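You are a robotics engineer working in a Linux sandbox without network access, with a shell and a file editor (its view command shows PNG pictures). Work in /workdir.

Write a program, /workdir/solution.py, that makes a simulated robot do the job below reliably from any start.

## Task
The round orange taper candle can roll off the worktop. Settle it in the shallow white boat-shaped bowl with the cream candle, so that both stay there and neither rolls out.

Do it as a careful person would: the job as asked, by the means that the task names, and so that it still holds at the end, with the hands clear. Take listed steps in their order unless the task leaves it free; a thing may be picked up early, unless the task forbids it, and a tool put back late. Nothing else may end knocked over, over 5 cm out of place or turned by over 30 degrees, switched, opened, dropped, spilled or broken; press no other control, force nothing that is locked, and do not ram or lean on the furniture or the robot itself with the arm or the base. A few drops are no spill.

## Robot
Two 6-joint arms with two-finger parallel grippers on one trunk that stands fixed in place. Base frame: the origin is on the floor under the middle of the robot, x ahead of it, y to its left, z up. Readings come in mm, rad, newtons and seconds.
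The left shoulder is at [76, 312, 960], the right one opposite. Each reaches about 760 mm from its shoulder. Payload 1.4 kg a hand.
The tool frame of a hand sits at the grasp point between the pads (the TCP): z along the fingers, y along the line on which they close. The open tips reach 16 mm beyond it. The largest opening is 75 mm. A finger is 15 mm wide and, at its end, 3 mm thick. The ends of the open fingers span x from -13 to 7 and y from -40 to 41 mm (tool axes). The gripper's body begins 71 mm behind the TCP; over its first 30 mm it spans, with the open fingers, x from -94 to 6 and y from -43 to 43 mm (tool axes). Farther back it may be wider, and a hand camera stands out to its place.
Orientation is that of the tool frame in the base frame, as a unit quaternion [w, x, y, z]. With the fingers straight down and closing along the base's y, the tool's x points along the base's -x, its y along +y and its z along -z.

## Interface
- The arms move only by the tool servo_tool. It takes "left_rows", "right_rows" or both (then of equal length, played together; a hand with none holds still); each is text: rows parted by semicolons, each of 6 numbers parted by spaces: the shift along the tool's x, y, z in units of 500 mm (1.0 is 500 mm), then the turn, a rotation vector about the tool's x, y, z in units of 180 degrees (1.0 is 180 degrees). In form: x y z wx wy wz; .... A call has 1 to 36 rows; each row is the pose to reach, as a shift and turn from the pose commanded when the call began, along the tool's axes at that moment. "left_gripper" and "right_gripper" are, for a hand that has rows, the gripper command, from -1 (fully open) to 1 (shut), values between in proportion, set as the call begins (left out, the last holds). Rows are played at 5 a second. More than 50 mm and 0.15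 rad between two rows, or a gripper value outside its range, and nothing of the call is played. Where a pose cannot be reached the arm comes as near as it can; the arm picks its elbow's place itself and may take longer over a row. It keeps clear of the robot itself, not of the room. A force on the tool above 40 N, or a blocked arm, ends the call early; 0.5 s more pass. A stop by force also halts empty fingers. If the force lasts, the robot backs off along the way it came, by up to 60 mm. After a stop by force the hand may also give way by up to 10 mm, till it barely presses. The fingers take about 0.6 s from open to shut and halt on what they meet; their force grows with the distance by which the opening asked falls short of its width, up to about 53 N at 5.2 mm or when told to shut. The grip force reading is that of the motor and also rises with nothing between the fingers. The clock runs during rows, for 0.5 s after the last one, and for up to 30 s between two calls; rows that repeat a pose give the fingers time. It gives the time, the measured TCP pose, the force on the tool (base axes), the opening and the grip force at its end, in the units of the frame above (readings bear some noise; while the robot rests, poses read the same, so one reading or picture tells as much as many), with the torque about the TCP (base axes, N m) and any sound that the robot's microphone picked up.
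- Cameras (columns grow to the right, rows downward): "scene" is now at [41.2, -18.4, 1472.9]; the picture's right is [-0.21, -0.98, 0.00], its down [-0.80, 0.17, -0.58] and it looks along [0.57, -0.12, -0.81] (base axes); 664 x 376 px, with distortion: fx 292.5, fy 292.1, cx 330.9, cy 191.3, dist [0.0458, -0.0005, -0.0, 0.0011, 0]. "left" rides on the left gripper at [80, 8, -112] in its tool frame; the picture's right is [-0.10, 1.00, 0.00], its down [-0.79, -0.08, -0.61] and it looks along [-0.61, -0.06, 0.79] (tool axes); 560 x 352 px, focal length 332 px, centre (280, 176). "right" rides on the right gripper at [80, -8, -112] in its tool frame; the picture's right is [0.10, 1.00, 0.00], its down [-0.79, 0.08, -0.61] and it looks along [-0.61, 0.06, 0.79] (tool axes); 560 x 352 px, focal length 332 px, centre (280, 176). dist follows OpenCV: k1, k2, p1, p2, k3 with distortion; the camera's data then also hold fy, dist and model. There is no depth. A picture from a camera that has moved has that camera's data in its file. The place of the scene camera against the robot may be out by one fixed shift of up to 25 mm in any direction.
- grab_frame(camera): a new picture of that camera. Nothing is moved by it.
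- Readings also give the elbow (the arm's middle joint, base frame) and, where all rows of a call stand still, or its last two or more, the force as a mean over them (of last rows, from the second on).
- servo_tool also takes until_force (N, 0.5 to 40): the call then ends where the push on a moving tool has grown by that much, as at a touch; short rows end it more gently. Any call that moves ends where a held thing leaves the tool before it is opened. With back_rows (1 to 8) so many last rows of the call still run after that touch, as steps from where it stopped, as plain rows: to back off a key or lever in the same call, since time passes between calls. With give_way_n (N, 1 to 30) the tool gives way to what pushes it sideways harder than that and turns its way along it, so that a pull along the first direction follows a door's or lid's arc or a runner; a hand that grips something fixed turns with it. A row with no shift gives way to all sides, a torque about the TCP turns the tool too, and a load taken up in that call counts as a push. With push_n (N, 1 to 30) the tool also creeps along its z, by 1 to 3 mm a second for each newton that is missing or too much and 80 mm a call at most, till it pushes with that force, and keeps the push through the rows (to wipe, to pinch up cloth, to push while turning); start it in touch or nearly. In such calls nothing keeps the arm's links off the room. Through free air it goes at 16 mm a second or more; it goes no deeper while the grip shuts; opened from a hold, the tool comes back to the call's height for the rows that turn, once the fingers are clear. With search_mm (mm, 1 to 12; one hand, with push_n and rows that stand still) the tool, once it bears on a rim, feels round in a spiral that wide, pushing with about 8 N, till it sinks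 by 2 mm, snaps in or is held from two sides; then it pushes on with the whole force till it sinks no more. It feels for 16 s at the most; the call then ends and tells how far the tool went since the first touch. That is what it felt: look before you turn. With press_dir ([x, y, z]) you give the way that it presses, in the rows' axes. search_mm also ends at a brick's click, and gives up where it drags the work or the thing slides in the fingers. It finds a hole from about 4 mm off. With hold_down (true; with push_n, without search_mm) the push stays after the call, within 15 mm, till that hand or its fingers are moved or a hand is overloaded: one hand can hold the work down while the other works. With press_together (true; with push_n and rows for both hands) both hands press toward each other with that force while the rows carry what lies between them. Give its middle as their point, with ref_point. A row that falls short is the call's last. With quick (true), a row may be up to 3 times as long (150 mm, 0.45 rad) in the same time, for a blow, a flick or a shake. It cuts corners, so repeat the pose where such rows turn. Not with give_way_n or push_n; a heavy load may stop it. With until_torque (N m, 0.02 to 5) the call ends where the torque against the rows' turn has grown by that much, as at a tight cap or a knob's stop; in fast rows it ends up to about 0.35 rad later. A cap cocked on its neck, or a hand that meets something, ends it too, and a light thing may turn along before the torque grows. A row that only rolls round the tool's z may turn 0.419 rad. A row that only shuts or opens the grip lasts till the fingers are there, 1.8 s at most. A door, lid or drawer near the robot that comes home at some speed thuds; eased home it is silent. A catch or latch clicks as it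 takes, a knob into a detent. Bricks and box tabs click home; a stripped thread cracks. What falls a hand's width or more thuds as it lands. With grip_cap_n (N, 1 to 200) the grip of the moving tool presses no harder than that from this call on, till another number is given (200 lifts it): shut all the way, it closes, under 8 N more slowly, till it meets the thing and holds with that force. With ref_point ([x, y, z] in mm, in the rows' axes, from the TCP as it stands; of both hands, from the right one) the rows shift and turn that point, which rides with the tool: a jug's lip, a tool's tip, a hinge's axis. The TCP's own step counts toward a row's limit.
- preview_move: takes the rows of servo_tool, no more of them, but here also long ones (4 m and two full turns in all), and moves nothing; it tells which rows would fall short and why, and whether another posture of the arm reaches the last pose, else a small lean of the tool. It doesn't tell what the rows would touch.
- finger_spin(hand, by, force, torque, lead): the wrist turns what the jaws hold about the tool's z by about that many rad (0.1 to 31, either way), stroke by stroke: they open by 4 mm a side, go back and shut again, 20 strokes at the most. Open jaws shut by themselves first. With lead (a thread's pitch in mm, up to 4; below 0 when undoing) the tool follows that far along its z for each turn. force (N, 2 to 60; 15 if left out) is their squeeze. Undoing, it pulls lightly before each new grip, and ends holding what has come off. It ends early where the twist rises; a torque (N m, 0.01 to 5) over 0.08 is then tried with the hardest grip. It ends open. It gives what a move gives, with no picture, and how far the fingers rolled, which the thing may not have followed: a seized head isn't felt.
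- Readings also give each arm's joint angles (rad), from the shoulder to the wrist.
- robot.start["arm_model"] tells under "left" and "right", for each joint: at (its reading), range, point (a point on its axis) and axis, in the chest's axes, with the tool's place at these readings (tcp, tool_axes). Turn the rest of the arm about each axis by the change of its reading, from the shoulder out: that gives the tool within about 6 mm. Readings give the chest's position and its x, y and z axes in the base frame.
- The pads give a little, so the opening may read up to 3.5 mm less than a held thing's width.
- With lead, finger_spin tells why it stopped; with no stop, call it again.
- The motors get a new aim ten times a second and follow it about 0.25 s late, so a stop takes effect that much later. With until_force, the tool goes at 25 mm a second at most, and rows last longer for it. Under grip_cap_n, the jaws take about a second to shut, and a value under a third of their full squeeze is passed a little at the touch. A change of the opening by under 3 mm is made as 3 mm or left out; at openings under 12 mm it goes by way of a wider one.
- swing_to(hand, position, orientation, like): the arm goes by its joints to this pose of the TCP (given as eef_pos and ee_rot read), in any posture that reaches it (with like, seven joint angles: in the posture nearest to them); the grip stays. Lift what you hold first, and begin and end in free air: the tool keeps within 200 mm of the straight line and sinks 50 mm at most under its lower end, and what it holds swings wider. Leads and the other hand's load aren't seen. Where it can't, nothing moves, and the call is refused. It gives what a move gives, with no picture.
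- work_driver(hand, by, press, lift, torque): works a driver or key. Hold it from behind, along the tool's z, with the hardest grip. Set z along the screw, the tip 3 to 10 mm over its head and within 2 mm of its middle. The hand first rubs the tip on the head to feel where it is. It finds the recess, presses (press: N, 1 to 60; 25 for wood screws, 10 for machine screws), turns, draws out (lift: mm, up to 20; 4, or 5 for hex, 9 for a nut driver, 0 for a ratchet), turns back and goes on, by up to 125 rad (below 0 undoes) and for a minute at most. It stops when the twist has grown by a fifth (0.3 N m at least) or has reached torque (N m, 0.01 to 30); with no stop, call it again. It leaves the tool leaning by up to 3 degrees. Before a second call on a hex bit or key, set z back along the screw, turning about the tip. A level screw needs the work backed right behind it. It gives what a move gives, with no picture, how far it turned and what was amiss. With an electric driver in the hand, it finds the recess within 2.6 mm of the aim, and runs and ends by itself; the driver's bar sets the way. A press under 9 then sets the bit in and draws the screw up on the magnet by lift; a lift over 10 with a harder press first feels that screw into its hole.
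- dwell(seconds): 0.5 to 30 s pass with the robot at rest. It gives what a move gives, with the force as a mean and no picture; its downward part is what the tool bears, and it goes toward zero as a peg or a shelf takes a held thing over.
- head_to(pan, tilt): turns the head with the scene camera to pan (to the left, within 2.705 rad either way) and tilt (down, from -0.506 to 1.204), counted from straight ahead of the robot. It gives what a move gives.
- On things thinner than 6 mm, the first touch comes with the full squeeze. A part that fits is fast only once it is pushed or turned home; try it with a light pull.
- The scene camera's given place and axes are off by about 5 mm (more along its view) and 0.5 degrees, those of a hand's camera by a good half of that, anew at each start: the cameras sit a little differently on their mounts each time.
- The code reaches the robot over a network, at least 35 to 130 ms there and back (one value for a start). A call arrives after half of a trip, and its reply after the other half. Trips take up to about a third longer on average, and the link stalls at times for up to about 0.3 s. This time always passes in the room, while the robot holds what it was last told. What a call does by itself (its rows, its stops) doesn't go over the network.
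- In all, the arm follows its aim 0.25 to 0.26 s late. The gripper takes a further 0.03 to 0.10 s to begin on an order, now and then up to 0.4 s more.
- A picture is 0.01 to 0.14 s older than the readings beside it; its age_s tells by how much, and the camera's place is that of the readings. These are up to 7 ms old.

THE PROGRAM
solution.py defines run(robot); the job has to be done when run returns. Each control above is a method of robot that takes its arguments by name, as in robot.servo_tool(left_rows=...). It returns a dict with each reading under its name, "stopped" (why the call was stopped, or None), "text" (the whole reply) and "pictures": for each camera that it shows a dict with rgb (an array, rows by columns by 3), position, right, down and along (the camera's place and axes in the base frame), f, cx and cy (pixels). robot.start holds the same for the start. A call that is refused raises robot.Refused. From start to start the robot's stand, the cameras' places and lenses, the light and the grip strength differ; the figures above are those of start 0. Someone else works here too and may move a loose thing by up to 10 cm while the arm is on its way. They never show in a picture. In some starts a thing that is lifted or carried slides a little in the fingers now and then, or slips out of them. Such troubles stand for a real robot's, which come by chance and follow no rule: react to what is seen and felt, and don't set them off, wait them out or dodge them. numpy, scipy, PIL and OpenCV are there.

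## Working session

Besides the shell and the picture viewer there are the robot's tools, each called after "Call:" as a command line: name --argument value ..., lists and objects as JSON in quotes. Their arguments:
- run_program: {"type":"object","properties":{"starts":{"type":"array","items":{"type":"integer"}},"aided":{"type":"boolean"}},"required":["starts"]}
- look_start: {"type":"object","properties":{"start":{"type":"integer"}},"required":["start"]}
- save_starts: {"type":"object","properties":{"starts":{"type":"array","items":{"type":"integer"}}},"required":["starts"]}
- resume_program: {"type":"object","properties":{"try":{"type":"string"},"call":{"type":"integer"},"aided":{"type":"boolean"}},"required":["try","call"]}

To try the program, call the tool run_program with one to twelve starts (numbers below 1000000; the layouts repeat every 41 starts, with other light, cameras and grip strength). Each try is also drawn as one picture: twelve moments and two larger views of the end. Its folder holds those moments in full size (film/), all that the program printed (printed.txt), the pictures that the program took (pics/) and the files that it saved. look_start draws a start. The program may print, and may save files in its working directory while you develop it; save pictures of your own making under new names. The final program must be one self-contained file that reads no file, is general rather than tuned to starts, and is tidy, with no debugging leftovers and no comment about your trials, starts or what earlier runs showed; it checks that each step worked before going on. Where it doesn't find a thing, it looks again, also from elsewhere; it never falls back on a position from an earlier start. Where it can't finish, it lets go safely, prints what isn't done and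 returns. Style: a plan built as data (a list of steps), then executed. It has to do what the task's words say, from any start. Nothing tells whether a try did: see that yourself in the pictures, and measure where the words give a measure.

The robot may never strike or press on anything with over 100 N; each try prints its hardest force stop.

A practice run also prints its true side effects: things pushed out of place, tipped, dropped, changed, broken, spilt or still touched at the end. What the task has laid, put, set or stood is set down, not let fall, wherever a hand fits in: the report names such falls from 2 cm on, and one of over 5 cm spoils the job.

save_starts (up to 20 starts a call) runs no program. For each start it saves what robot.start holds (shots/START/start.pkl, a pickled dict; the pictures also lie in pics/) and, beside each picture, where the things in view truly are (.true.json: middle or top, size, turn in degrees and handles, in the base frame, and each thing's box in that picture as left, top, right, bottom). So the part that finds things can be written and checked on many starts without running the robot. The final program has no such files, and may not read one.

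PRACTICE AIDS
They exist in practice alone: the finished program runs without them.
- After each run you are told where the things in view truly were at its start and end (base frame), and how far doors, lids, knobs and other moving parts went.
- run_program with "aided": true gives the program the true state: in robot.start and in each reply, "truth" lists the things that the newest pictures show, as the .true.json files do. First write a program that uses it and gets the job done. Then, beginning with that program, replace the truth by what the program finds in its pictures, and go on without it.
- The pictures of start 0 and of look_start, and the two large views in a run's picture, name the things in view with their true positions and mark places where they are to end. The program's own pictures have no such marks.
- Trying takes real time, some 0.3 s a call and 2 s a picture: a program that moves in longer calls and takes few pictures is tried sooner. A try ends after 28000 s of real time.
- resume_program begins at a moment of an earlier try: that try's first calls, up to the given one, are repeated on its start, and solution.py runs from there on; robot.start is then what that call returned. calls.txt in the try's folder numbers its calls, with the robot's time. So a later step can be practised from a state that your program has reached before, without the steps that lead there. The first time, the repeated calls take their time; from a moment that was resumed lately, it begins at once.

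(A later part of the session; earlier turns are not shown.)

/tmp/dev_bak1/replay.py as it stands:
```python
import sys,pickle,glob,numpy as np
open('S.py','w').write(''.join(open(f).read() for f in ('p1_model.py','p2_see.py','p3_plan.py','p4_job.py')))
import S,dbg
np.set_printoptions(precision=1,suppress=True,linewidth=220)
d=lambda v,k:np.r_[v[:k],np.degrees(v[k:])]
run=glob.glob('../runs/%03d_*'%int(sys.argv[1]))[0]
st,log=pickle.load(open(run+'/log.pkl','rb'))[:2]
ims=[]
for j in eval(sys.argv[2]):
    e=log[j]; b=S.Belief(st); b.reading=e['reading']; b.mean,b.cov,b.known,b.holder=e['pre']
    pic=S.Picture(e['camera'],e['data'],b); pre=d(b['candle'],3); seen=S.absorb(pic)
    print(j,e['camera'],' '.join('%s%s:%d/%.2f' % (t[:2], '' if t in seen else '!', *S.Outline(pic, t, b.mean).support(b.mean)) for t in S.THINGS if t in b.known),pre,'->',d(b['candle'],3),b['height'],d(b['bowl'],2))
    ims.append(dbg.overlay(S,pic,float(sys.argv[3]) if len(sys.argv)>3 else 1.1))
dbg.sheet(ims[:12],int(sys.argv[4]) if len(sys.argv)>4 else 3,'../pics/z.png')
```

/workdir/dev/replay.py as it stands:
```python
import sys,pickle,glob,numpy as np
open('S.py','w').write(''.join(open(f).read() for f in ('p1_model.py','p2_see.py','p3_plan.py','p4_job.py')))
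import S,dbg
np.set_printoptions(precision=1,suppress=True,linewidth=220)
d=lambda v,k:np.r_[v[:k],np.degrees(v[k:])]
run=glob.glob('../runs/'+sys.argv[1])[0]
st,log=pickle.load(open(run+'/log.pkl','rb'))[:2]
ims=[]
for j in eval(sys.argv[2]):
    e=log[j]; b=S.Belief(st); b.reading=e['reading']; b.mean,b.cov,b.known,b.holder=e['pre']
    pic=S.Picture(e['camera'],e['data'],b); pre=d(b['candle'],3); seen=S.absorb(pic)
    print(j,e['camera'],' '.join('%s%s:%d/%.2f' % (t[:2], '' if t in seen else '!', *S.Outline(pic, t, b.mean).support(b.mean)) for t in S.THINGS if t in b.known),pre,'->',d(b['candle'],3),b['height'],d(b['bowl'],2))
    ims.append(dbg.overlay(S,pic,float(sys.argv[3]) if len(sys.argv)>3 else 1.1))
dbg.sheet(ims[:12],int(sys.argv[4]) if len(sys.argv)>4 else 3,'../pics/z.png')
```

```bash
cd /workdir/runs; for r in 010_*; do echo "== $r $(grep -E "^(Setback|Not done|Traceback)" $r/printed.txt | cut -c1-150)"; done; cut -c1-300 010_start31/printed.txt | sed -e 's/np.float64//g; s/array//g; s/  */ /g' | head -230
```

```text
== 010_start10 
== 010_start12 
== 010_start13 
== 010_start14 
== 010_start15 
== 010_start24 Setback: as the candle is held now, the hand has no room in the bowl
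== 010_start28 
== 010_start30 
== 010_start31 Setback: the candle did not get down into the bowl
== 010_start6 
== 010_start7 
== 010_start9 
survey
 #0 scene t=0 bo:80/0.95 ca:64/0.95 cr:64/0.98 wo:43/0.95 h [932.7] bowl [ 698.3 -146.9 52.7] cand [ 532. 108.5 941.3 -179.6 -1.4] inbowl [102.5 287. 8.6 127.7 -1.4] TRUE [525, 99, 929]-90/92 [685, -158, 967]-128/0 [634, -180, 986]-85/66
calibrate right
 plan_route [11. 18. 26. 34. 44. 53. 60. 63. 50. 52. 65. 65. 65. 65. 65. 65.] (1.9s)
 send (23, 'err', ([ 3.7, 1. , -2. ]), 'F', [0.5, -1.0, 0.9], 'gap', 75.0) (0.0s)
 #1 scene t=16 bo:65/0.97 ca:64/0.94 cr:64/0.98 wo:43/1.00 h [932.8] bowl [ 697.1 -145.9 52.6] cand [ 532. 109. 941.4 -179.5 -1.4] inbowl [102.1 286. 8.6 127.9 -1.4] TRUE [525, 99, 929]-90/92 [685, -158, 967]-128/0 [634, -180, 986]-85/66
 #2 right t=16 bo:65/0.94 ca:33/1.00 cr:64/0.92 wo!:12/0.50 h [926.5] bowl [ 691.8 -149.4 51.9] cand [ 530.8 106.4 935.2 -179.4 -1.4] inbowl [102. 284.6 8.7 128.7 -1.4] TRUE [525, 99, 929]-90/92 [685, -158, 967]-128/0 [634, -180, 986]-85/66
 plan_bowl (('right', True), ([-45.4, 0. , 48.5, 0. , -40. ]), ([ -3.9, -26.8, 46.7, -185.6, -3.4, 29.7]), (29.6), 'J', ([ 0. , 0. , 0. , -3.6, -0.2, 0.4])) (16.3s)
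 plan_bowl (('right', False), ([ 36.7, 0. , -20.1, 0. , -39.7]), ([ 24.2, -15.2, 54.1, -160.9, -12.4, 42.8]), (2.7), 'J', ([ 0. , 0. , 0. , -3.6, -0.2, 0.4])) (10.6s)
 plan_spot [ 75. 286.3 201.6] (1.2s)
 plan_shift ('right', ([-58.3, 0. , 59.4, 0. , -40. ]), (2.8)) (2.2s)
 plan_shift ('left', ([-58.3, 0. , 57.4, 0. , -38.8]), (2.7)) (2.1s)
reach right [-58.3 0. 59.4 0. -40. ]
 set_fingers (('right', 42.0), 42.0, 0.0) (0.0s)
 goal_lying (([ 51.1, 52.7, 42.8, 58.1, 120.3, 42.3]), (0.0)) (0.0s)
 plan_route [65. 65. 65. 65. 65. 65. 65. 65. 65. 65. 65. 65. 65. 65. 52. 41.] (0.0s)
 send (20, 'err', ([ 0.7, -2.7, 3.1]), 'F', [-2.7, -6.4, -1.8], 'gap', 42.0) (0.0s)
 #3 scene t=53 bo:80/0.97 ca!:0/0.00 cr:64/0.97 wo:24/0.92 h [926.9] bowl [ 691.7 -149.6 51.9] cand [ 530.9 106. 935.6 -179.4 -1.4] inbowl [101.8 284.3 8.7 128.7 -1.4] TRUE [525, 99, 929]-90/92 [685, -158, 967]-128/0 [634, -180, 986]-85/66
 #4 right t=53 bo:27/0.89 ca:64/1.00 cr!:0/0.00 wo!:1/1.00 h [923.5] bowl [ 690.3 -152.5 51.8] cand [ 527.2 102. 932. -179.4 -1.3] inbowl [ 99. 285.6 8.5 128.8 -1.3] TRUE [525, 99, 929]-90/92 [685, -158, 967]-128/0 [634, -180, 986]-85/66
 goal_lying (([ 51.1, 50.5, 47.8, 55.9, 120.3, 42.6]), (0.0)) (0.0s)
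 send (10, 'err', ([-1.3, 1.2, 2.1]), 'F', [-1.0, -0.3, 1.3], 'gap', 42.0) (0.0s)
 send (3, 'err', ([-0.3, -1.3, -1.6]), 'F', [-2.2, -2.2, -0.4], 'gap', 42.0) (0.0s)
 send (3, 'err', ([ 0.2, 0.3, -1.3]), 'F', [1.1, 0.9, -1.2], 'gap', 42.0) (0.0s)
 send (3, 'err', ([0.1, 0.2, 0.4]), 'F', [-2.0, -2.6, -1.8], 'gap', 42.0) (0.0s)
 #5 scene t=62 bo:80/0.99 ca!:4/1.00 cr:64/0.98 wo:24/0.92 h [923.5] bowl [ 690.3 -152.4 51.8] cand [ 527.2 102. 932. -179.4 -1.3] inbowl [ 99.1 285.5 8.5 128.8 -1.3] TRUE [525, 99, 929]-90/92 [685, -158, 967]-128/0 [634, -180, 986]-85/66
 #6 right t=62 bo!:19/0.37 ca:64/1.00 cr!:0/0.00 wo!:8/0.00 h [923.4] bowl [ 690. -152.9 51.8] cand [ 529.1 100. 931.9 -179.7 -1.3] inbowl [ 99.1 282.8 8.5 128.5 -1.3] TRUE [525, 99, 929]-90/92 [685, -158, 967]-128/0 [634, -180, 986]-85/66
 goal_lying (([ 50.8, 50.6, 47.6, 56. , 120.3, 42.6]), (0.0)) (0.0s)
 send (8, 'err', ([ 0.6, -0.7, 2.6]), 'F', [-3.3, -1.6, -0.2], 'gap', 42.0) (0.0s)
 send (3, 'err', ([-0.1, 0.7, 1.3]), 'F', [-1.3, -0.9, 2.7], 'gap', 42.0) (0.0s)
 send (3, 'err', ([0. , 0. , 1.3]), 'F', [-0.4, 0.5, 2.6], 'gap', 42.0) (0.0s)
 send (3, 'err', ([-0.1, -0.1, 1.2]), 'F', [-3.2, -3.4, 0.4], 'gap', 42.0) (0.0s)
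 send (3, 'err', ([0. , 0. , 1.2]), 'F', [-2.2, -1.9, 2.3], 'gap', 42.0) (0.0s)
 send (3, 'err', ([-0.1, -0.1, 0.6]), 'F', [-1.5, 0.8, 3.9], 'gap', 42.0) (0.0s)
 #7 scene t=74 bo:80/0.97 ca!:11/1.00 cr:64/0.98 wo:26/0.96 h [923.5] bowl [ 689.9 -152.8 51.8] cand [ 529.1 100. 932. -179.7 -1.3] inbowl [ 99.1 282.7 8.5 128.5 -1.3] TRUE [525, 99, 929]-90/92 [685, -158, 967]-128/0 [634, -180, 986]-85/66
 #8 right t=74 bo!:15/0.33 ca:64/1.00 cr!:0/0.00 wo!:9/0.00 h [923.2] bowl [ 689.9 -152.9 51.8] cand [ 529.2 99.9 931.6 -179.8 -1.4] inbowl [ 99.3 282.5 8.4 128.4 -1.4] TRUE [525, 99, 929]-90/92 [685, -158, 967]-128/0 [634, -180, 986]-85/66
grip right
 set_fingers (('right', 0), 12.7, 58.2) (0.0s)
lift right
 send (3, 'err', ([-0.5, -0.2, -4.7]), 'F', [-0.4, 0.4, 0.8], 'gap', 12.7) (0.0s)
 send (3, 'err', ([-0.5, -0.6, -4.9]), 'F', [3.0, 4.5, 1.4], 'gap', 12.7) (0.0s)
 send (8, 'err', ([ 0.2, -3.3, -5.5]), 'F', [-2.9, -5.9, -2.3], 'gap', 12.7) (0.0s)
 #9 scene t=82 bo:80/0.99 ca!:1/0.00 cr:64/0.97 wo:26/0.92 h [923.2] bowl [ 689.8 -152.9 51.8] cand [ 523.1 98.3 949.5 -179.6 -0.6] inbowl [ 94.3 286.4 26.3 128.6 -0.6] hold [-56.4 0. 60.5 0. -40. ] TRUE [521, 95, 947]-90/91 [685, -158, 967]-128/0 [634, -180, 986]-85/66
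 #10 right t=82 bo:37/0.59 ca:27/1.00 cr!:0/0.00 wo!:5/1.00 h [922.3] bowl [ 689.3 -153.1 51.9] cand [ 522.9 98.1 948.3 -179.9 -0. ] inbowl [ 94.8 286. 26. 128.3 -0. ] hold [-56.6 0.1 60.4 0.7 -40.1] TRUE [521, 95, 947]-90/91 [685, -158, 967]-128/0 [634, -180, 986]-85/66
lower_onto_worktop right [ 75. 286.3 3.5]
 goal_lying (([ 30.8, 16.8, 102.7, 22.4, 96.5, 6.9]), (0.0)) (0.0s)
 plan_route [16. 25. 33. 40. 47. 53. 52. 51. 45. 38. 32. 35. 27. 20. 12. 3.] (2.4s)
 send (16, 'err', ([-5.1, 0.9, -2. ]), 'F', [4.0, 1.6, -0.5], 'gap', 12.7) (0.0s)
 #11 scene t=92 bo:58/1.00 ca!:14/0.93 cr:23/1.00 wo:31/0.97 h [922.4] bowl [ 689.3 -153.1 51.9] cand [ 534.3 -33.3 951.5 -160.2 -3.1] inbowl [ -1.4 196. 29.1 147.9 -3.1] hold [-56.6 0. 60.4 0.7 -40.1] TRUE [531, -36, 951]-72/93 [685, -158, 967]-128/0 [634, -180, 986]-85/66
 #12 right t=92 bo!:27/0.30 ca:27/1.00 cr!:0/0.00 wo!:7/1.00 h [922.3] bowl [ 689.3 -153.1 51.9] cand [ 534.3 -33.5 951. -160.1 -3. ] inbowl [ -1.5 195.8 28.7 148. -3. ] hold [-56.2 -0.1 60.8 0.6 -40.2] TRUE [531, -36, 951]-72/93 [685, -158, 967]-128/0 [634, -180, 986]-85/66
 goal_lying (([ 30.9, 16.8, 102.7, 22.4, 96.6, 7. ]), (0.0)) (0.0s)
 plan_route [17. 17. 16. 15. 14. 13. 13. 13. 13. 13. 13. 11. 9. 7. 5. 3.] (2.3s)
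 send (7, 'err', ([ 0.3, -0.6, 0.9]), 'F', [1.0, 0.2, 0.6], 'gap', 12.7) (0.0s)
 send (3, 'err', ([-0.7, -0.4, -0.6]), 'F', [-3.5, -1.1, -0.3], 'gap', 12.7) (0.0s)
 #13 scene t=100 bo:63/0.95 ca:21/0.95 cr:30/1.00 wo:32/0.97 h [922.4] bowl [ 689.1 -153.6 51.9] cand [ 530.2 -41.7 928.5 -159.1 -0. ] inbowl [-10. 194.1 6.1 149. -0. ] hold [-56.8 -0.1 61.7 0.6 -40.6] TRUE [526, -45, 929]-69/91 [685, -158, 967]-128/0 [634, -180, 986]-85/66
 #14 right t=100 bo!:16/0.19 ca:28/1.00 cr!:0/0.00 wo!:12/1.00 h [922.4] bowl [ 689.1 -153.7 51.9] cand [ 530.8 -41.7 928. -159. -0.6] inbowl [ -9.7 193.7 5.7 149.1 -0.6] hold [-57.1 -0.2 62.3 0.5 -40. ] TRUE [526, -45, 929]-69/91 [685, -158, 967]-128/0 [634, -180, 986]-85/66
release right
open_up right
 set_fingers (('right', 32.0), 31.7, 0.1) (0.0s)
withdraw right
 send (3, 'err', ([-0.1, -0.1, -0.1]), 'F', [1.7, 2.0, -1.2], 'gap', 31.7) (0.0s)
 send (14, 'err', ([2.9, 1.5, 4.5]), 'F', [2.7, 1.9, 1.0], 'gap', 31.7) (0.0s)
stand_by right
 plan_route [49. 60. 65. 65. 65. 65. 65. 65. 65. 65. 65. 65. 65. 65. 65. 65.] (0.0s)
 send (15, 'err', ([0.5, 0.8, 0.7]), 'F', [1.0, 1.7, -0.1], 'gap', 31.7) (0.0s)
survey
 #15 scene t=112 bo:59/0.98 ca:64/1.00 cr:64/0.98 wo:36/1.00 h [922.4] bowl [ 689.6 -153.8 51.7] cand [ 531.9 -40.8 928.5 -159.8 0.1] inbowl [ -8.8 193.8 6.1 148.4 0.1] TRUE [526, -45, 929]-70/92 [685, -158, 967]-128/0 [634, -180, 986]-85/66
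 #16 right t=112 bo:60/0.97 ca:37/0.89 cr:64/0.80 wo:17/1.00 h [922.4] bowl [ 690.2 -153.9 51.7] cand [ 530. -41.6 929. -159.5 -1.5] inbowl [-11.1 195.4 6.6 148.8 -1.5] TRUE [526, -45, 929]-70/92 [685, -158, 967]-128/0 [634, -180, 986]-85/66
 plan_bowl (('right', True), ([ 37.4, 0. , -20. , 0. , -39.1]), ([ 19.8, -16.1, 54.1, -162.3, -11.4, 42.7]), (1.2), 'J', ([ 0.2, -0.4, -0.1, -2.8, 0.1, 0.6])) (15.5s)
reach right [ 37.4 0. -20. 0. -39.1]
 set_fingers (('right', 42.0), 41.6, 0.0) (0.0s)
 goal_lying (([28.7, 47.2, 55.4, 40.6, 96.1, 5.1]), (0.0)) (0.0s)
 plan_route [65. 65. 65. 65. 65. 65. 65. 65. 65. 65. 65. 62. 52. 48. 48. 35.] (2.0s)
 send (16, 'err', ([-1.7, -2.2, -1.9]), 'F', [-3.8, -3.1, -0.7], 'gap', 41.6) (0.0s)
 #17 scene t=137 bo!:13/1.00 ca!:13/0.92 cr!:0/0.00 wo:34/1.00 h [922.4] bowl [ 690.2 -153.9 51.7] cand [ 530. -41.6 929.1 -159.5 -1.5] inbowl [-11.1 195.4 6.6 148.8 -1.5] TRUE [526, -45, 929]-70/92 [685, -158, 967]-128/0 [634, -180, 986]-85/66
 #18 right t=137 bo:16/0.81 ca:42/1.00 cr!:0/0.00 wo!:0/0.00 h [923.3] bowl [ 690.7 -153.2 51.7] cand [ 532.7 -39.5 930.3 -159.2 -1.6] inbowl [ -8.7 194.5 7. 149.1 -1.6] TRUE [526, -45, 929]-70/92 [685, -158, 967]-128/0
 goal_lying (([28.8, 47.9, 53.6, 41.5, 95.5, 5.3]), (0.0)) (0.0s)
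 send (9, 'err', ([-1.4, -0.2, -1.5]), 'F', [-4.0, -2.0, -0.4], 'gap', 41.6) (0.0s)
 send (3, 'err', ([1.8, 1.3, 2.2]), 'F', [-2.0, -0.9, -0.1], 'gap', 41.6) (0.0s)
 send (3, 'err', ([0.6, 0.3, 2.6]), 'F', [0.2, 0.7, 0.6], 'gap', 41.6) (0.0s)
 send (3, 'err', ([ 0.2, -0.4, -1.9]), 'F', [-5.0, -3.1, -1.8], 'gap', 41.6) (0.0s)
 send (3, 'err', ([-0.3, 1.2, -1.6]), 'F', [4.2, 3.3, 1.9], 'gap', 41.6) (0.0s)
 send (3, 'err', ([-0. , -0. , -1.6]), 'F', [0.5, 0.7, -0.7], 'gap', 41.6) (0.0s)
 #19 scene t=147 bo:34/1.00 ca!:11/0.91 cr!:0/0.00 wo:32/1.00 h [923.3] bowl [ 690.7 -153.3 51.7] cand [ 532.7 -39.5 930.3 -159.2 -1.6] inbowl [ -8.6 194.5 7. 149.1 -1.6] TRUE [526, -45, 929]-70/92 [685, -158, 967]-128/0
 #20 right t=147 bo!:11/0.27 ca:41/1.00 cr!:0/0.00 wo!:0/0.00 h [923.3] bowl [ 690.8 -153.3 51.7] cand [ 533.5 -41. 930.7 -159.6 -1.6] inbowl [ -9.5 193. 7.4 148.8 -1.6] TRUE [526, -45, 929]-70/92 [685, -158, 967]-128/0
 goal_lying (([29.2, 48.2, 52.9, 42.1, 97.5, 4.6]), (0.0)) (0.0s)
 send (6, 'err', ([-3. , -0.9, 0.7]), 'F', [-5.5, -3.2, -0.5], 'gap', 41.6) (0.0s)
 send (3, 'err', ([ 0.8, -0.2, 1.5]), 'F', [-1.7, -0.1, -0.5], 'gap', 41.6) (0.0s)
 send (3, 'err', ([1.2, 0.7, 2. ]), 'F', [0.0, 0.4, 1.6], 'gap', 41.6) (0.0s)
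 send (3, 'err', ([-0.2, -0.1, 0.8]), 'F', [-4.6, -2.6, -0.8], 'gap', 41.6) (0.0s)
 #21 scene t=154 bo:39/1.00 ca!:12/1.00 cr!:0/0.00 wo:33/0.97 h [923.3] bowl [ 690.7 -153.5 51.7] cand [ 533.5 -41.1 930.7 -159.6 -1.6] inbowl [ -9.4 193.1 7.4 148.8 -1.6] TRUE [526, -45, 929]-70/92 [685, -158, 967]-128/0
 #22 right t=154 bo!:8/0.25 ca:44/1.00 cr!:0/0.00 wo!:0/0.00 h [923.4] bowl [ 690.7 -153.5 51.6] cand [ 533. -42.1 930.8 -159.6 -1.5] inbowl [-10.6 192.9 7.4 148.7 -1.5] TRUE [526, -45, 929]-70/92 [685, -158, 967]-128/0
grip right
 set_fingers (('right', 0), 18.1, 57.8) (0.0s)
lift right
 send (3, 'err', ([ 0.5, -0.8, -3.5]), 'F', [-0.2, 1.1, -0.8], 'gap', 18.1) (0.0s)
 send (3, 'err', ([-0.5, -0.4, -3.9]), 'F', [2.2, 2.6, -0.2], 'gap', 18.1) (0.0s)
 send (3, 'err', ([-1.5, -0.8, -3. ]), 'F', [3.2, 2.2, 0.4], 'gap', 18.1) (0.0s)
 send (7, 'err', ([-1.7, 1.5, -3.9]), 'F', [0.3, 0.7, -3.3], 'gap', 18.1) (0.0s)
 #23 scene t=164 bo:30/1.00 ca!:10/1.00 cr!:0/0.00 wo:33/0.97 h [923.4] bowl [ 690.7 -153.7 51.6] cand [ 524.3 -45. 953.5 -159.3 -1. ] inbowl [-18.1 198. 30.1 149. -1. ] hold [ 37.2 0. -19.3 0. -38.4] TRUE [519, -50, 951]-69/91 [685, -158, 967]-128/0
 #24 right t=164 bo:19/0.63 ca:26/1.00 cr!:0/0.00 wo!:0/0.00 h [923.3] bowl [ 690.6 -153.7 51.6] cand [ 524.7 -45.9 952.2 -159.4 -0.4] inbowl [-18.5 197. 28.9 149. -0.4] hold [ 37.3 -0.5 -19.2 0.2 -38.6] TRUE [519, -50, 951]-69/91 [685, -158, 967]-128/0
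lower_into_bowl right [ 19.8 -16.1 54.1 -162.3 -11.4 42.7]
 goal_in_bowl (([ 14.3, 58. , 40.5, 22.1, 72.5, -56.3]), ([ 19.7, -16.1, 54. , -162.4, -11.4, 42.2]), (0.7)) (0.7s)
 plan_route [20. 30. 36. 32. 34. 40. 36. 26. 21. 26. 31. 26. 24. 23. 21. 2.] (2.3s)
 send (26, 'err', ([-2.2, -3.2, 5.4]), 'F', [-4.5, -0.5, -1.2], 'gap', 18.1) (0.0s)
 #25 scene t=175 bo:37/1.00 ca:14/0.93 cr:64/0.98 wo:26/1.00 h [923.2] bowl [ 690.5 -153.3 51.6] cand [ 690.6 -142.5 1082.6 -114.3 -20.4] inbowl [ 8.6 6.6 159.4 -165.9 -20.4] hold [ 39. -0.3 -20.5 0.1 -38.8] TRUE [683, -145, 1084]-57/110 [685, -158, 967]-128/0 [634, -180, 986]-85/66
 #26 right t=175 bo:15/0.93 ca:24/1.00 cr!:0/0.00 wo!:0/0.00 h [923.2] bowl [ 690.4 -153.2 51.7] cand [ 693.1 -142.4 1080.2 -113.7 -20.7] inbowl [ 10.1 4.5 157. -165.3 -20.7] hold [ 38. -0.2 -19.9 -0.1 -37.5] TRUE [684, -145, 1084]-57/110 [685, -158, 967]-128/0 [634, -180, 986]-85/66
 goal_in_bowl (([ 14.7, 57.9, 39.9, 22.5, 73.6, -56.1]), ([ 19.8, -16.4, 54.1, -162.5, -11.4, 42.4]), (0.9)) (0.8s)
 plan_route [28. 28. 27. 27. 27. 27. 26. 25. 24. 23. 22. 18. 14. 11. 7. 3.] (2.3s)
 send (8, 'err', ([-0.6, -0.1, 1.7]), 'F', [-4.0, -0.9, 1.2], 'gap', 18.1) (0.0s)
 #27 scene t=182 bo:29/0.93 ca!:12/0.92 cr:24/1.00 wo:24/1.00 h [923.2] bowl [ 690.2 -152.9 51.7] cand [ 714.9 -145.3 1012.4 -111.3 -14.3] inbowl [ 21.3 -14.6 89.2 -163. -14.3] hold [ 38. -0.3 -20. -0.1 -37.5] TRUE [706, -149, 1016]-47/104 [685, -158, 967]-128/0 [634, -180, 986]-85/6
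 #28 right t=182 bo:19/1.00 ca:25/1.00 cr!:3/0.00 wo!:0/0.00 h [923.2] bowl [ 690.3 -152.8 51.8] cand [ 715.7 -145.6 1013.4 -112. -13.6] inbowl [ 21.4 -15.4 90.2 -163.8 -13.6] hold [ 38.2 -0.6 -18.9 -0. -38.6] TRUE [706, -149, 1015]-47/104 [685, -158, 967]-128/0 [634, -180, 986]-85/66
 goal_in_bowl (([ 14.4, 57. , 42.2, 20.6, 72. , -56.3]), ([ 20.8, -16.8, 54.2, -162.1, -11.5, 42.6]), (0.4)) (0.8s)
 plan_route [21. 20. 18. 17. 16. 15. 14. 13. 12. 12. 11. 10. 9. 8. 6. 5.] (2.3s)
 send (9, 'err', ([2.9, 1.6, 2.7]), 'F', [-1.1, -0.3, 0.3], 'gap', 18.1) (0.0s)
 send (3, 'err', ([0.9, 0.2, 2.1]), 'F', [-1.1, 0.5, 0.2], 'gap', 18.1) (0.0s)
 send (3, 'err', ([ 0.4, -1.4, 2.4]), 'F', [4.3, 1.6, 2.6], 'gap', 18.1) (0.0s)
 #29 scene t=192 bo:33/0.94 ca!:13/0.85 cr!:3/1.00 wo:29/1.00 h [923.2] bowl [ 690.1 -153.4 51.7] cand [ 721.2 -146.4 980. -110.2 -11.5] inbowl [ 24.8 -20. 56.8 -161.8 -11.5] hold [ 38.1 -0.6 -18.9 -0. -38.6] TRUE [712, -148, 982]-42/102 [685, -158, 967]-128/0 [634, -180, 986]-85/66
 #30 right t=192 bo:18/0.94 ca:25/1.00 cr:14/1.00 wo!:0/0.00 h [923.] bowl [ 691.6 -152.7 51.8] cand [ 718.4 -145.6 980.9 -109.9 -11.7] inbowl [ 22.2 -16.7 57.9 -161.6 -11.7] hold [ 37.2 -0.3 -19.2 -0. -38.5] TRUE [712, -148, 982]-42/102 [685, -158, 967]-128/0 [634, -180, 986]-85/66
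 goal_in_bowl (([ 14.2, 59.5, 37.4, 23. , 71.6, -56.3]), ([ 22.2, -17. , 54.3, -161.6, -11.6, 43. ]), (1.7)) (0.9s)
 plan_route [ 5. 6. 7. 8. 9. 10. 9. 9. 9. 9. 9. 8. 8. 7. 6. 5.] (2.4s)
 send (7, 'err', ([ 0.3, 1.1, -0.2]), 'F', [0.1, -0.2, 1.8], 'gap', 18.1) (0.0s)
 send (3, 'err', ([ 0.1, -0.3, 3.7]), 'F', [2.2, 0.9, 2.2], 'gap', 18.1) (0.0s)
 send (3, 'err', ([0.5, 0.1, 3.8]), 'F', [-1.4, 0.2, 2.8], 'gap', 18.1) (0.0s)
 send (3, 'err', ([-0.6, -0.2, 4. ]), 'F', [2.1, 0.5, 3.5], 'gap', 18.1) (0.0s)
 #31 scene t=203 bo:32/0.84 ca!:13/1.00 cr!:1/1.00 wo:29/1.00 h [923.] bowl [ 691.4 -153. 51.7] cand [ 719.5 -144.8 981.1 -109.8 -12. ] inbowl [ 23.9 -16.9 58.2 -161.5 -12. ] hold [ 37.1 -0.2 -19.1 -0. -38.5] TRUE [713, -148, 983]-42/102 [685, -158, 967]-128/0 [634, -181, 986]-85/66
 #32 right t=203 bo:17/1.00 ca:26/1.00 cr:14/1.00 wo!:0/0.00 h [922.9] bowl [ 691.7 -152.9 51.7] cand [ 719.1 -144.5 981.5 -110.2 -11.7] inbowl [ 23.6 -16.3 58.6 -161.9 -11.7] hold [ 37.1 -0.2 -19.1 0. -39. ] TRUE [713, -148, 983]-43/102 [685, -158, 967]-128/0 [634, -181, 986]-85/66
 goal_in_bowl (([ 14.1, 59.5, 37.8, 22.4, 70.9, -56.4]), ([ 22.8, -17.1, 54.2, -161.4, -11.6, 43.1]), (1.6)) (0.9s)
 plan_route [5. 6. 6. 6. 6. 6. 6. 6. 6. 6. 5. 5. 5. 5. 5. 5.] (2.3s)
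 send (3, 'err', ([1.1, 1.8, 1.4]), 'F', [-4.8, -0.3, 0.5], 'gap', 18.1) (0.0s)
 send (3, 'err', ([ 0.5, -1.4, 4.9]), 'F', [-3.4, 0.3, 2.9], 'gap', 18.1) (0.0s)
 send (3, 'err', ([-0.7, -0.2, 2.9]), 'F', [-7.8, -0.8, 2.4], 'gap', 18.1) (0.0s)
 #33 scene t=213 bo:33/0.88 ca!:12/1.00 cr!:3/1.00 wo:29/1.00 h [922.9] bowl [ 691.5 -153.1 51.6] cand [ 720.3 -145.3 980.2 -110. -11.6] inbowl [ 24. -17.8 57.2 -161.6 -11.6] hold [ 37. -0.2 -19. 0. -39. ] TRUE [714, -148, 983]-43/102 [685, -158, 967]-128/0 [634, -181, 986]-85/66
 #34 right t=213 bo:17/0.94 ca:25/1.00 cr:14/1.00 wo!:0/0.00 h [922.9] bowl [ 691.7 -153. 51.6] cand [ 720.3 -145. 980.9 -109.8 -11.9] inbowl [ 24. -17.5 58. -161.4 -11.9] hold [ 36.8 -0.4 -18.8 0.1 -38.6] TRUE [714, -148, 983]-43/102 [685, -158, 967]-128/0 [634, -181, 986]-85/66
Setback: the candle did not get down into the bowl
 #35 scene t=213 bo:32/0.84 ca!:12/1.00 cr!:1/1.00 wo:31/1.00 h [922.9] bowl [ 691.5 -153. 51.6] cand [ 720.3 -145. 980.8 -109.8 -11.9] inbowl [ 24.2 -17.6 57.9 -161.4 -11.9] hold [ 36.8 -0.4 -18.8 0.1 -38.6] TRUE [714, -148, 983]-43/102 [685, -158, 967]-128/0 [634, -181, 986]-85/66
 #36 right t=213 bo:16/0.94 ca:25/1.00 cr:14/1.00 wo!:0/0.00 h [922.9] bowl [ 691.6 -152.9 51.6] cand [ 720.2 -145.2 981. -109.8 -11.9] inbowl [ 23.9 -17.6 58.1 -161.3 -11.9] hold [ 37. -0.6 -18.9 0.2 -38.6] TRUE [714, -148, 983]-43/102 [685, -158, 967]-128/0 [634, -181, 986]-85/66
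 goal_in_bowl (([ 14.5, 59. , 38.2, 23.4, 74.5, -56.5]), ([ 16.1, -18.2, 55.3, -163.7, -10. , 43.6]), (3.3)) (0.9s)
 goal_in_bowl (([ 14.2, 59.9, 36.2, 24.6, 72.4, -56.2]), ([ 19.2, -17.1, 54.7, -162.4, -10.8, 42.6]), (2.4)) (0.8s)
 goal_in_bowl (([ 14.1, 59.7, 36.9, 23.9, 71.8, -56.3]), ([ 20.3, -17. , 54.8, -161.9, -11.2, 42.8]), (2.3)) (0.8s)
lower_into_bowl right [ 20.3 -17. 54.8 -161.9 -11.2 42.8]
 goal_in_bowl (([ 14.2, 60.1, 36.1, 24.4, 72. , -56.2]), ([ 20.5, -17.3, 54.5, -162.1, -11.1, 42.7]), (2.2)) (0.8s)
 plan_route [5. 5. 4. 4. 4. 4. 4. 4. 4. 3. 3. 3. 3. 3. 3. 3.] (2.4s)
 #37 scene t=213 bo:32/0.88 ca!:12/0.92 cr!:1/1.00 wo:31/1.00 h [922.9] bowl [ 691.4 -153. 51.5] cand [ 720.2 -145.2 981. -109.8 -11.9] inbowl [ 24. -17.7 58.1 -161.3 -11.9] hold [ 37. -0.6 -18.9 0.2 -38.6] TRUE [715, -148, 983]-43/102 [685, -158, 967]-128/0 [634, -181, 986]-84/66
 #38 right t=213 bo:16/0.94 ca:26/1.00 cr:14/1.00 wo!:0/0.00 h [922.9] bowl [ 691.6 -152.9 51.5] cand [ 720.7 -145.5 980.8 -109.8 -11.9] inbowl [ 24. -18.1 57.9 -161.3 -11.9] hold [ 37.4 -1. -18.6 0.3 -38.5] TRUE [715, -148, 983]-43/102 [685, -158, 967]-128/0 [635, -181, 986]-84/66
 goal_in_bowl (([ 14.2, 60.1, 35.8, 24.8, 71.8, -56.3]), ([ 20.4, -17.3, 54.7, -161.9, -11.1, 42.5]), (2.5)) (0.8s)
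 plan_route [4. 5. 5. 6. 6. 6. 6. 5. 5. 4. 3. 3. 3. 3. 3. 3.] (2.3s)
 #39 scene t=213 bo:32/0.88 ca!:12/1.00 cr!:1/1.00 wo:31/1.00 h [922.9] bowl [ 691.5 -153.2 51.4] cand [ 720.7 -145.5 980.9 -109.8 -12. ] inbowl [ 24.3 -18.1 58. -161.2 -12. ] hold [ 37.4 -1. -18.6 0.3 -38.6] TRUE [715, -148, 983]-43/102 [685, -158, 967]-128/0 [635, -181, 986]-84/66
 #40 right t=213 bo:16/0.94 ca:26/0.96 cr:14/1.00 wo!:0/0.00 h [922.9] bowl [ 691.6 -153.1 51.4] cand [ 721. -145.8 980.9 -109.9 -11.9] inbowl [ 24. -18.4 58. -161.4 -11.9] hold [ 37.8 -1.3 -18.5 0.4 -38.7] TRUE [715, -149, 983]-43/102 [685, -158, 967]-128/0 [635, -181, 986]-84/66
 goal_in_bowl (([ 14.1, 59.5, 37. , 24. , 71.4, -56.2]), ([ 20.4, -16.9, 55.1, -161.7, -11.3, 42.5]), (2.6)) (0.8s)
 plan_route [ 4. 5. 6. 7. 7. 8. 8. 9. 9. 10. 10. 10. 9. 7. 6. 5.] (2.2s)
 send (8, 'err', ([ 3.2, 1.3, -0.8]), 'F', [-4.9, -0.2, 1.2], 'gap', 18.1) (0.0s)
 send (3, 'err', ([-0.9, 1. , 2.7]), 'F', [-1.9, 0.2, 3.2], 'gap', 18.1) (0.0s)
 send (3, 'err', ([ 0.8, -1.1, 3.6]), 'F', [1.4, 1.5, 4.0], 'gap', 18.1) (0.0s)
 #41 scene t=240 bo:33/0.94 ca!:13/0.85 cr!:4/1.00 wo:28/1.00 h [923.] bowl [ 691.5 -153.4 51.3] cand [ 721.3 -146.5 981.8 -109.8 -11.5] inbowl [ 24. -19. 58.9 -161.1 -11.5] hold [ 37.8 -1.3 -18.5 0.4 -38.7] TRUE [713, -149, 982]-41/101 [685, -158, 967]-128/0 [635, -181, 986]-84/66
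 #42 right t=240 bo:17/0.94 ca:23/1.00 cr:14/1.00 wo!:0/0.00 h [923.2] bowl [ 691.5 -153.3 51.3] cand [ 725.4 -126. 986.6 -111.5 -8.7] inbowl [ 42.5 -9.4 63.4 -162.9 -8.7] hold [ 19.7 0.5 -7.2 -0.4 -41.9] TRUE [713, -149, 982]-41/101 [685, -158, 967]-128/0 [635, -181, 986]-84/66
 goal_in_bowl (([ 14.9, 56.3, 43.1, 21.6, 82. , -53.3]), ([ 18.3, -15.2, 57.5, -173.1, -6. , 43.5]), (14.5)) (0.8s)
 plan_route [-8. 6. 8. 11. 15. 19. 20. 21. 23. 25. 29. 22. 16. 13. 11. 4.] (2.3s)
 send (27, 'err', ([ 4.6, -0.1, -34.8]), 'F', [6.0, 1.8, 1.1], 'gap', 18.1) (0.0s)
 send (26, 'err', ([-4. , -0.1, 5.8]), 'F', [-4.7, -1.7, -4.0], 'gap', 18.1) (0.0s)
 send (26, 'err', ([2.6, 2.3, 6.9]), 'F', [-1.3, -0.6, 1.1], 'gap', 18.1) (0.0s)
 send (3, 'err', ([0.9, 2.2, 4.9]), 'F', [-4.9, 0.2, 0.9], 'gap', 18.1) (0.0s)
 send (3, 'err', ([-1.2, 3.3, 4.9]), 'F', [-0.2, 2.4, 2.7], 'gap', 18.1) (0.0s)
 #43 scene t=266 bo:33/0.91 ca!:13/0.00 cr!:0/0.00 wo:32/1.00 h [923.2] bowl [ 691.5 -153. 51.4] cand [ 719. -143.9 985.7 -121.3 -6.6] inbowl [ 24.3 -15.9 62.5 -172.7 -6.6] hold [ 19.7 0.5 -7.2 -0.4 -41.9] TRUE [704, -165, 983]-48/99 [685, -158, 967]-128/0 [635, -181, 986]-84/66
 #44 right t=266 bo:17/0.88 ca:28/1.00 cr:19/0.89 wo!:0/0.00 h [923.2] bowl [ 691.4 -153.1 51.4] cand [ 719.2 -143.7 986. -121.2 -6.7] inbowl [ 24.7 -15.9 62.7 -172.7 -6.7] hold [ 20.1 0.2 -7.2 -0.3 -41.8] TRUE [704, -165, 983]-48/99 [685, -158, 967]-128/0 [635, -181, 986]-84/66
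 goal_in_bowl (([ 15.7, 56.1, 42.8, 25.2, 84.9, -60.2]), ([ 11.9, -14. , 57.1, -171.3, 0.7, 47.1]), (13.2)) (0.8s)
 plan_route [-1. 1. 3. 5. 6. 8. 9. 9. 9. 10. 10. 10. 10. 8. 6. 4.] (2.3s)
 send (14, 'err', ([ 2.2, 5.1, -5.9]), 'F', [-4.3, 0.1, -0.1], 'gap', 18.1) (0.0s)
 send (3, 'err', ([-1. , 4.6, -2. ]), 'F', [-0.8, 3.3, -0.3], 'gap', 18.1) (0.0s)
 send (3, 'err', ([-1. , 3.1, -1.1]), 'F', [1.8, 3.8, -0.8], 'gap', 18.1) (0.0s)
 send (3, 'err', ([-1.2, 3.4, 0.3]), 'F', [6.8, 6.1, 1.6], 'gap', 18.1) (0.0s)
 #45 scene t=279 bo:26/0.88 ca!:11/0.00 cr!:0/0.00 wo:32/1.00 h [923.2] bowl [ 691.4 -152.9 51.5] cand [ 712. -148.3 979.4 -118.7 0.2] inbowl [ 16.4 -13.3 56.2 -170.1 0.2] hold [ 20.1 0.2 -7.2 -0.3 -41.8] TRUE [698, -169, 978]-32/92 [685, -159, 967]-127/0 [635, -182, 986]-84/66
 #46 right t=279 bo:18/0.94 ca:29/1.00 cr:17/0.76 wo!:0/0.00 h [923.3] bowl [ 691.4 -153.2 51.4] cand [ 712. -148.2 979.4 -118.6 0.2] inbowl [ 16.8 -13. 56.1 -170. 0.2] hold [ 20.6 0. -7.3 -0.2 -41.9] TRUE [698, -169, 978]-32/92 [685, -159, 967]-127/0 [635, -182, 986]-84/66
release right
open_up right
 set_fingers (('right', 32.0), 31.9, 0.0) (0.0s)
withdraw right
 send (3, 'err', ([-1.5, -0.5, -7.4]), 'F', [0.7, 1.0, -1.3], 'gap', 31.9) (0.0s)
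 send (15, 'err', ([ 0.6, -0.1, -1.3]), 'F', [3.9, 0.1, 0.5], 'gap', 31.9) (0.0s)
stand_by right
 plan_route [21. 40. 56. 65. 65. 65. 64. 54. 45. 41. 47. 46. 49. 56. 65. 64.] (1.9s)
 send (17, 'err', ([-1.8, 3.9, 4.1]), 'F', [1.9, 2.4, 2.1], 'gap', 31.9) (0.0s)
survey
 #47 scene t=294 bo:64/0.97 ca:63/0.94 cr:49/0.98 wo:40/1.00 h [923.3] bowl [ 692.5 -151.9 51.6] cand [ 710.3 -176.7 973.5 -122.6 2. ] inbowl [ -8.3 -29.4 50.2 -174.2 2. ] TRUE [706, -179, 975]-33/87 [685, -159, 967]-127/0 [635, -182, 986]-84/66
 #48 right t=294 bo:57/0.93 ca:64/1.00 cr:52/0.85 wo:20/0.90 h [923.3] bowl [ 692.7 -151.9 51.8] cand [ 710.8 -175.1 973.8 -124.2 3.6] inbowl [ -7. -28.5 50.5 -176. 3.6] TRUE [706, -179, 975]-33/87 [685, -159, 967]-127/0 [635, -182, 986]-84/66
stays_at_rest
 #49 scene t=299 bo:65/0.95 ca:63/0.95 cr:49/0.96 wo:40/1.00 h [923.3] bowl [ 692.8 -151.8 51.8] cand [ 710.8 -175.3 973.8 -124.4 3.6] inbowl [ -7.4 -28.7 50.5 -176.2 3.6] TRUE [706, -179, 975]-33/87 [685, -159, 967]-127/0 [635, -182, 986]-84/66
 #50 right t=299 bo:59/0.95 ca:64/1.00 cr:52/0.87 wo:20/0.95 h [923.4] bowl [ 692.7 -151.7 51.7] cand [ 710.4 -175.1 974.1 -124.4 3.6] inbowl [ -7.4 -28.4 50.7 -176.1 3.6] TRUE [706, -179, 975]-33/87 [685, -159, 967]-127/0 [635, -182, 986]-84/66
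Done: both candles lie at rest in the bowl.
```

```bash
cd /workdir/dev && python replay.py 010_start31 "[40,42,42,42,43,44]" 1.1 3; grep -n -B14 -A12 "^Setback" ../runs/010_start24/printed.txt | cut -c1-300 | sed -e 's/np.float64//g; s/array//g; s/  */ /g'
```

```text
40 right bo:16/0.94 ca:26/0.96 cr:14/1.00 wo!:0/0.00 [ 37.4  -1.  -18.6   0.3 -38.6] -> [ 37.8  -1.3 -18.5   0.4 -38.7] [922.9] [ 691.6 -153.1   51.4]
42 right bo:17/0.94 ca:21/1.00 cr:14/1.00 wo!:0/0.00 [ 37.8  -1.3 -18.5   0.4 -38.7] -> [ 13.3   0.3  -2.8  -0.3 -41.9] [923.1] [ 691.5 -153.3   51.3]
42 right bo:17/0.94 ca:21/1.00 cr:14/1.00 wo!:0/0.00 [ 37.8  -1.3 -18.5   0.4 -38.7] -> [ 13.6   0.4  -3.   -0.3 -42. ] [923.1] [ 691.5 -153.3   51.3]
42 right bo:17/0.94 ca:21/1.00 cr:14/1.00 wo!:0/0.00 [ 37.8  -1.3 -18.5   0.4 -38.7] -> [ 18.6   0.5  -6.5  -0.3 -41.8] [923.2] [ 691.5 -153.3   51.3]
43 scene bo:33/0.91 ca!:13/0.00 cr!:0/0.00 wo:32/1.00 [ 19.7   0.5  -7.2  -0.4 -41.9] -> [ 19.7   0.5  -7.2  -0.4 -41.9] [923.2] [ 691.5 -153.    51.4]
44 right bo:17/0.88 ca:28/1.00 cr:19/0.89 wo!:0/0.00 [ 19.7   0.5  -7.2  -0.4 -41.9] -> [ 20.1   0.2  -7.2  -0.3 -41.8] [923.2] [ 691.4 -153.1   51.4]
24- send (3, 'err', ([ 0.3, -0.2, -0.9]), 'F', [-6.2, -4.4, 0.1], 'gap', 42.2) (0.0s)
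25- #7 scene t=55 bo:67/0.96 ca!:0/0.00 cr:64/0.98 wo:28/0.96 h [922.3] bowl [ 682.4 -208.3 53.2] cand [ 521.6 45.2 931. -179.8 -1.4] inbowl [106.6 280.7 8.7 127. -1.4] TRUE [525, 49, 929]-90/92 [685, -208, 967]-128/0 [634, -230, 986]-85/66
26- #8 right t=55 bo!:10/0.30 ca:46/1.00 cr!:0/0.00 wo!:0/0.00 h [922.3] bowl [ 682.3 -208.5 53.2] cand [ 521.2 44.6 930.9 -179.8 -1.3] inbowl [105.9 280.7 8.7 127. -1.3] TRUE [525, 49, 929]-90/92 [685, -208, 967]-128/0 [634, -230, 986]-85/66
27-grip right
28- set_fingers (('right', 0), 18.1, 60.3) (0.0s)
29-lift right
30- send (3, 'err', ([-1.2, -0.5, -3.5]), 'F', [3.3, 2.2, 1.3], 'gap', 18.1) (0.0s)
31- send (3, 'err', ([ 0.7, -0.3, -4.6]), 'F', [0.9, 0.6, -1.1], 'gap', 18.1) (0.0s)
32- send (3, 'err', ([-0.4, -0.3, -3.7]), 'F', [3.9, 3.4, 0.2], 'gap', 18.1) (0.0s)
33- send (8, 'err', ([-1.8, -0.6, 4. ]), 'F', [-5.0, -6.2, -2.4], 'gap', 18.1) (0.0s)
34- #9 scene t=65 bo:58/0.98 ca:32/0.91 cr:64/0.98 wo:32/0.97 h [922.] bowl [ 682.7 -208.3 53. ] cand [586.3 57.9 852.2 15.4 -68.6] inbowl [154.6 237.2 -69.7 -37.6 -68.6] hold [ 46.7 -0.2 114.9 -0.1 69.7] TRUE [520, 50, 959]-90/91 [685, -208, 967]-128/0 [634, -230, 986]-85/66
35- #10 right t=65 bo:32/0.91 ca:39/1.00 cr!:0/0.00 wo!:0/0.00 h [923.3] bowl [ 682.4 -208.1 52.9] cand [ 556.3 47.5 966. -178.2 3.5] inbowl [127.6 254.8 42.6 129. 3.5] hold [ -5.8 0.9 9.4 -1.3 -44.5] TRUE [520, 51, 959]-90/91 [685, -208, 967]-128/0 [634, -230, 986]-85/66
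36-lower_into_bowl right [ 11.8 -19.1 54. -170.6 -0.8 38.1]
37- goal_in_bowl (([ 9.7, 36.1, 77.7, 6.3, 92.2, -56.9]), ([ -17.8, -23.4, 52.9, -186.1, 4.5, 47. ]), (26.2)) (1.0s)
38:Setback: as the candle is held now, the hand has no room in the bowl
39- #11 scene t=65 bo:58/0.98 ca!:10/0.70 cr:64/0.98 wo:32/0.97 h [923.3] bowl [ 682.5 -208.2 52.8] cand [ 556.3 47.4 966. -178.2 3.5] inbowl [127.4 255. 42.7 129. 3.5] hold [ -5.8 0.9 9.4 -1.3 -44.5] TRUE [520, 51, 959]-90/91 [685, -208, 967]-128/0 [634, -230, 986]-85/66
40- #12 right t=65 bo:32/0.91 ca:30/1.00 cr!:0/0.00 wo!:0/0.00 h [923.5] bowl [ 682.4 -208. 52.7] cand [ 555.8 47.6 966.4 -178.1 3.6] inbowl [126.8 255.5 42.9 129.2 3.6] hold [ -5.7 1. 9.3 -1.4 -44.6] TRUE [520, 51, 959]-90/91 [685, -208, 967]-128/0 [634, -230, 986]-85/66
41- goal_in_bowl (([ 6.3, 49.4, 43. , 42.8, 80.8, -62.5]), ([ -20.2, -26.4, 57.2, -175. , 12.9, 34.4]), (20.5)) (0.9s)
42- goal_in_bowl (([ 6.4, 49.7, 42.8, 42.6, 81.8, -62.2]), ([ -20.4, -28.1, 56.7, -175.8, 13.2, 34.8]), (19.9)) (0.9s)
43- goal_in_bowl (([ 6.5, 49.7, 42.9, 42.5, 82. , -62.3]), ([ -20.3, -28.5, 56.6, -175.8, 13.3, 35.1]), (19.7)) (0.9s)
44- plan_spot [ 110.2 430.5 -165.2] (1.2s)
45-lower_onto_worktop right [110.2 430.5 -2.9]
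46- goal_lying (([ 40.3, 45. , 61.1, 28.4, 109.8, 19.9]), (10.9)) (0.0s)
47- plan_route [26. 28. 30. 30. 30. 30. 27. 24. 20. 17. 13. 11. 8. 6. 3. 0.] (2.3s)
48- send (7, 'err', ([ 0.6, -1.2, -3.8]), 'F', [6.6, 5.6, 0.8], 'gap', 18.1) (0.0s)
49- #13 scene t=82 bo:64/0.94 ca:21/0.86 cr:64/1.00 wo:25/0.96 h [923.3] bowl [ 682.8 -208.4 52.5] cand [ 558.5 53.8 947.2 -167.3 -3.1] inbowl [132.2 258.3 23.9 140.2 -3.1] hold [ -4.3 1.2 8.6 -1.3 -44. ] TRUE [526, 48, 936]-82/97 [685, -208, 967]-128/0 [634, -230, 986]-85/66
50- #14 right t=82 bo!:23/0.39 ca:30/0.93 cr!:0/0.00 wo!:0/0.00 h [923.3] bowl [ 682.8 -208.3 52.5] cand [ 558. 53.6 947.7 -167.3 -3.3] inbowl [131.7 258.6 24.5 140.2 -3.3] hold [ -4.3 1.3 7.8 -1.2 -43.9] TRUE [526, 48, 936]-82/97 [685, -208, 967]-128/0 [634, -230, 986]-85/66
```

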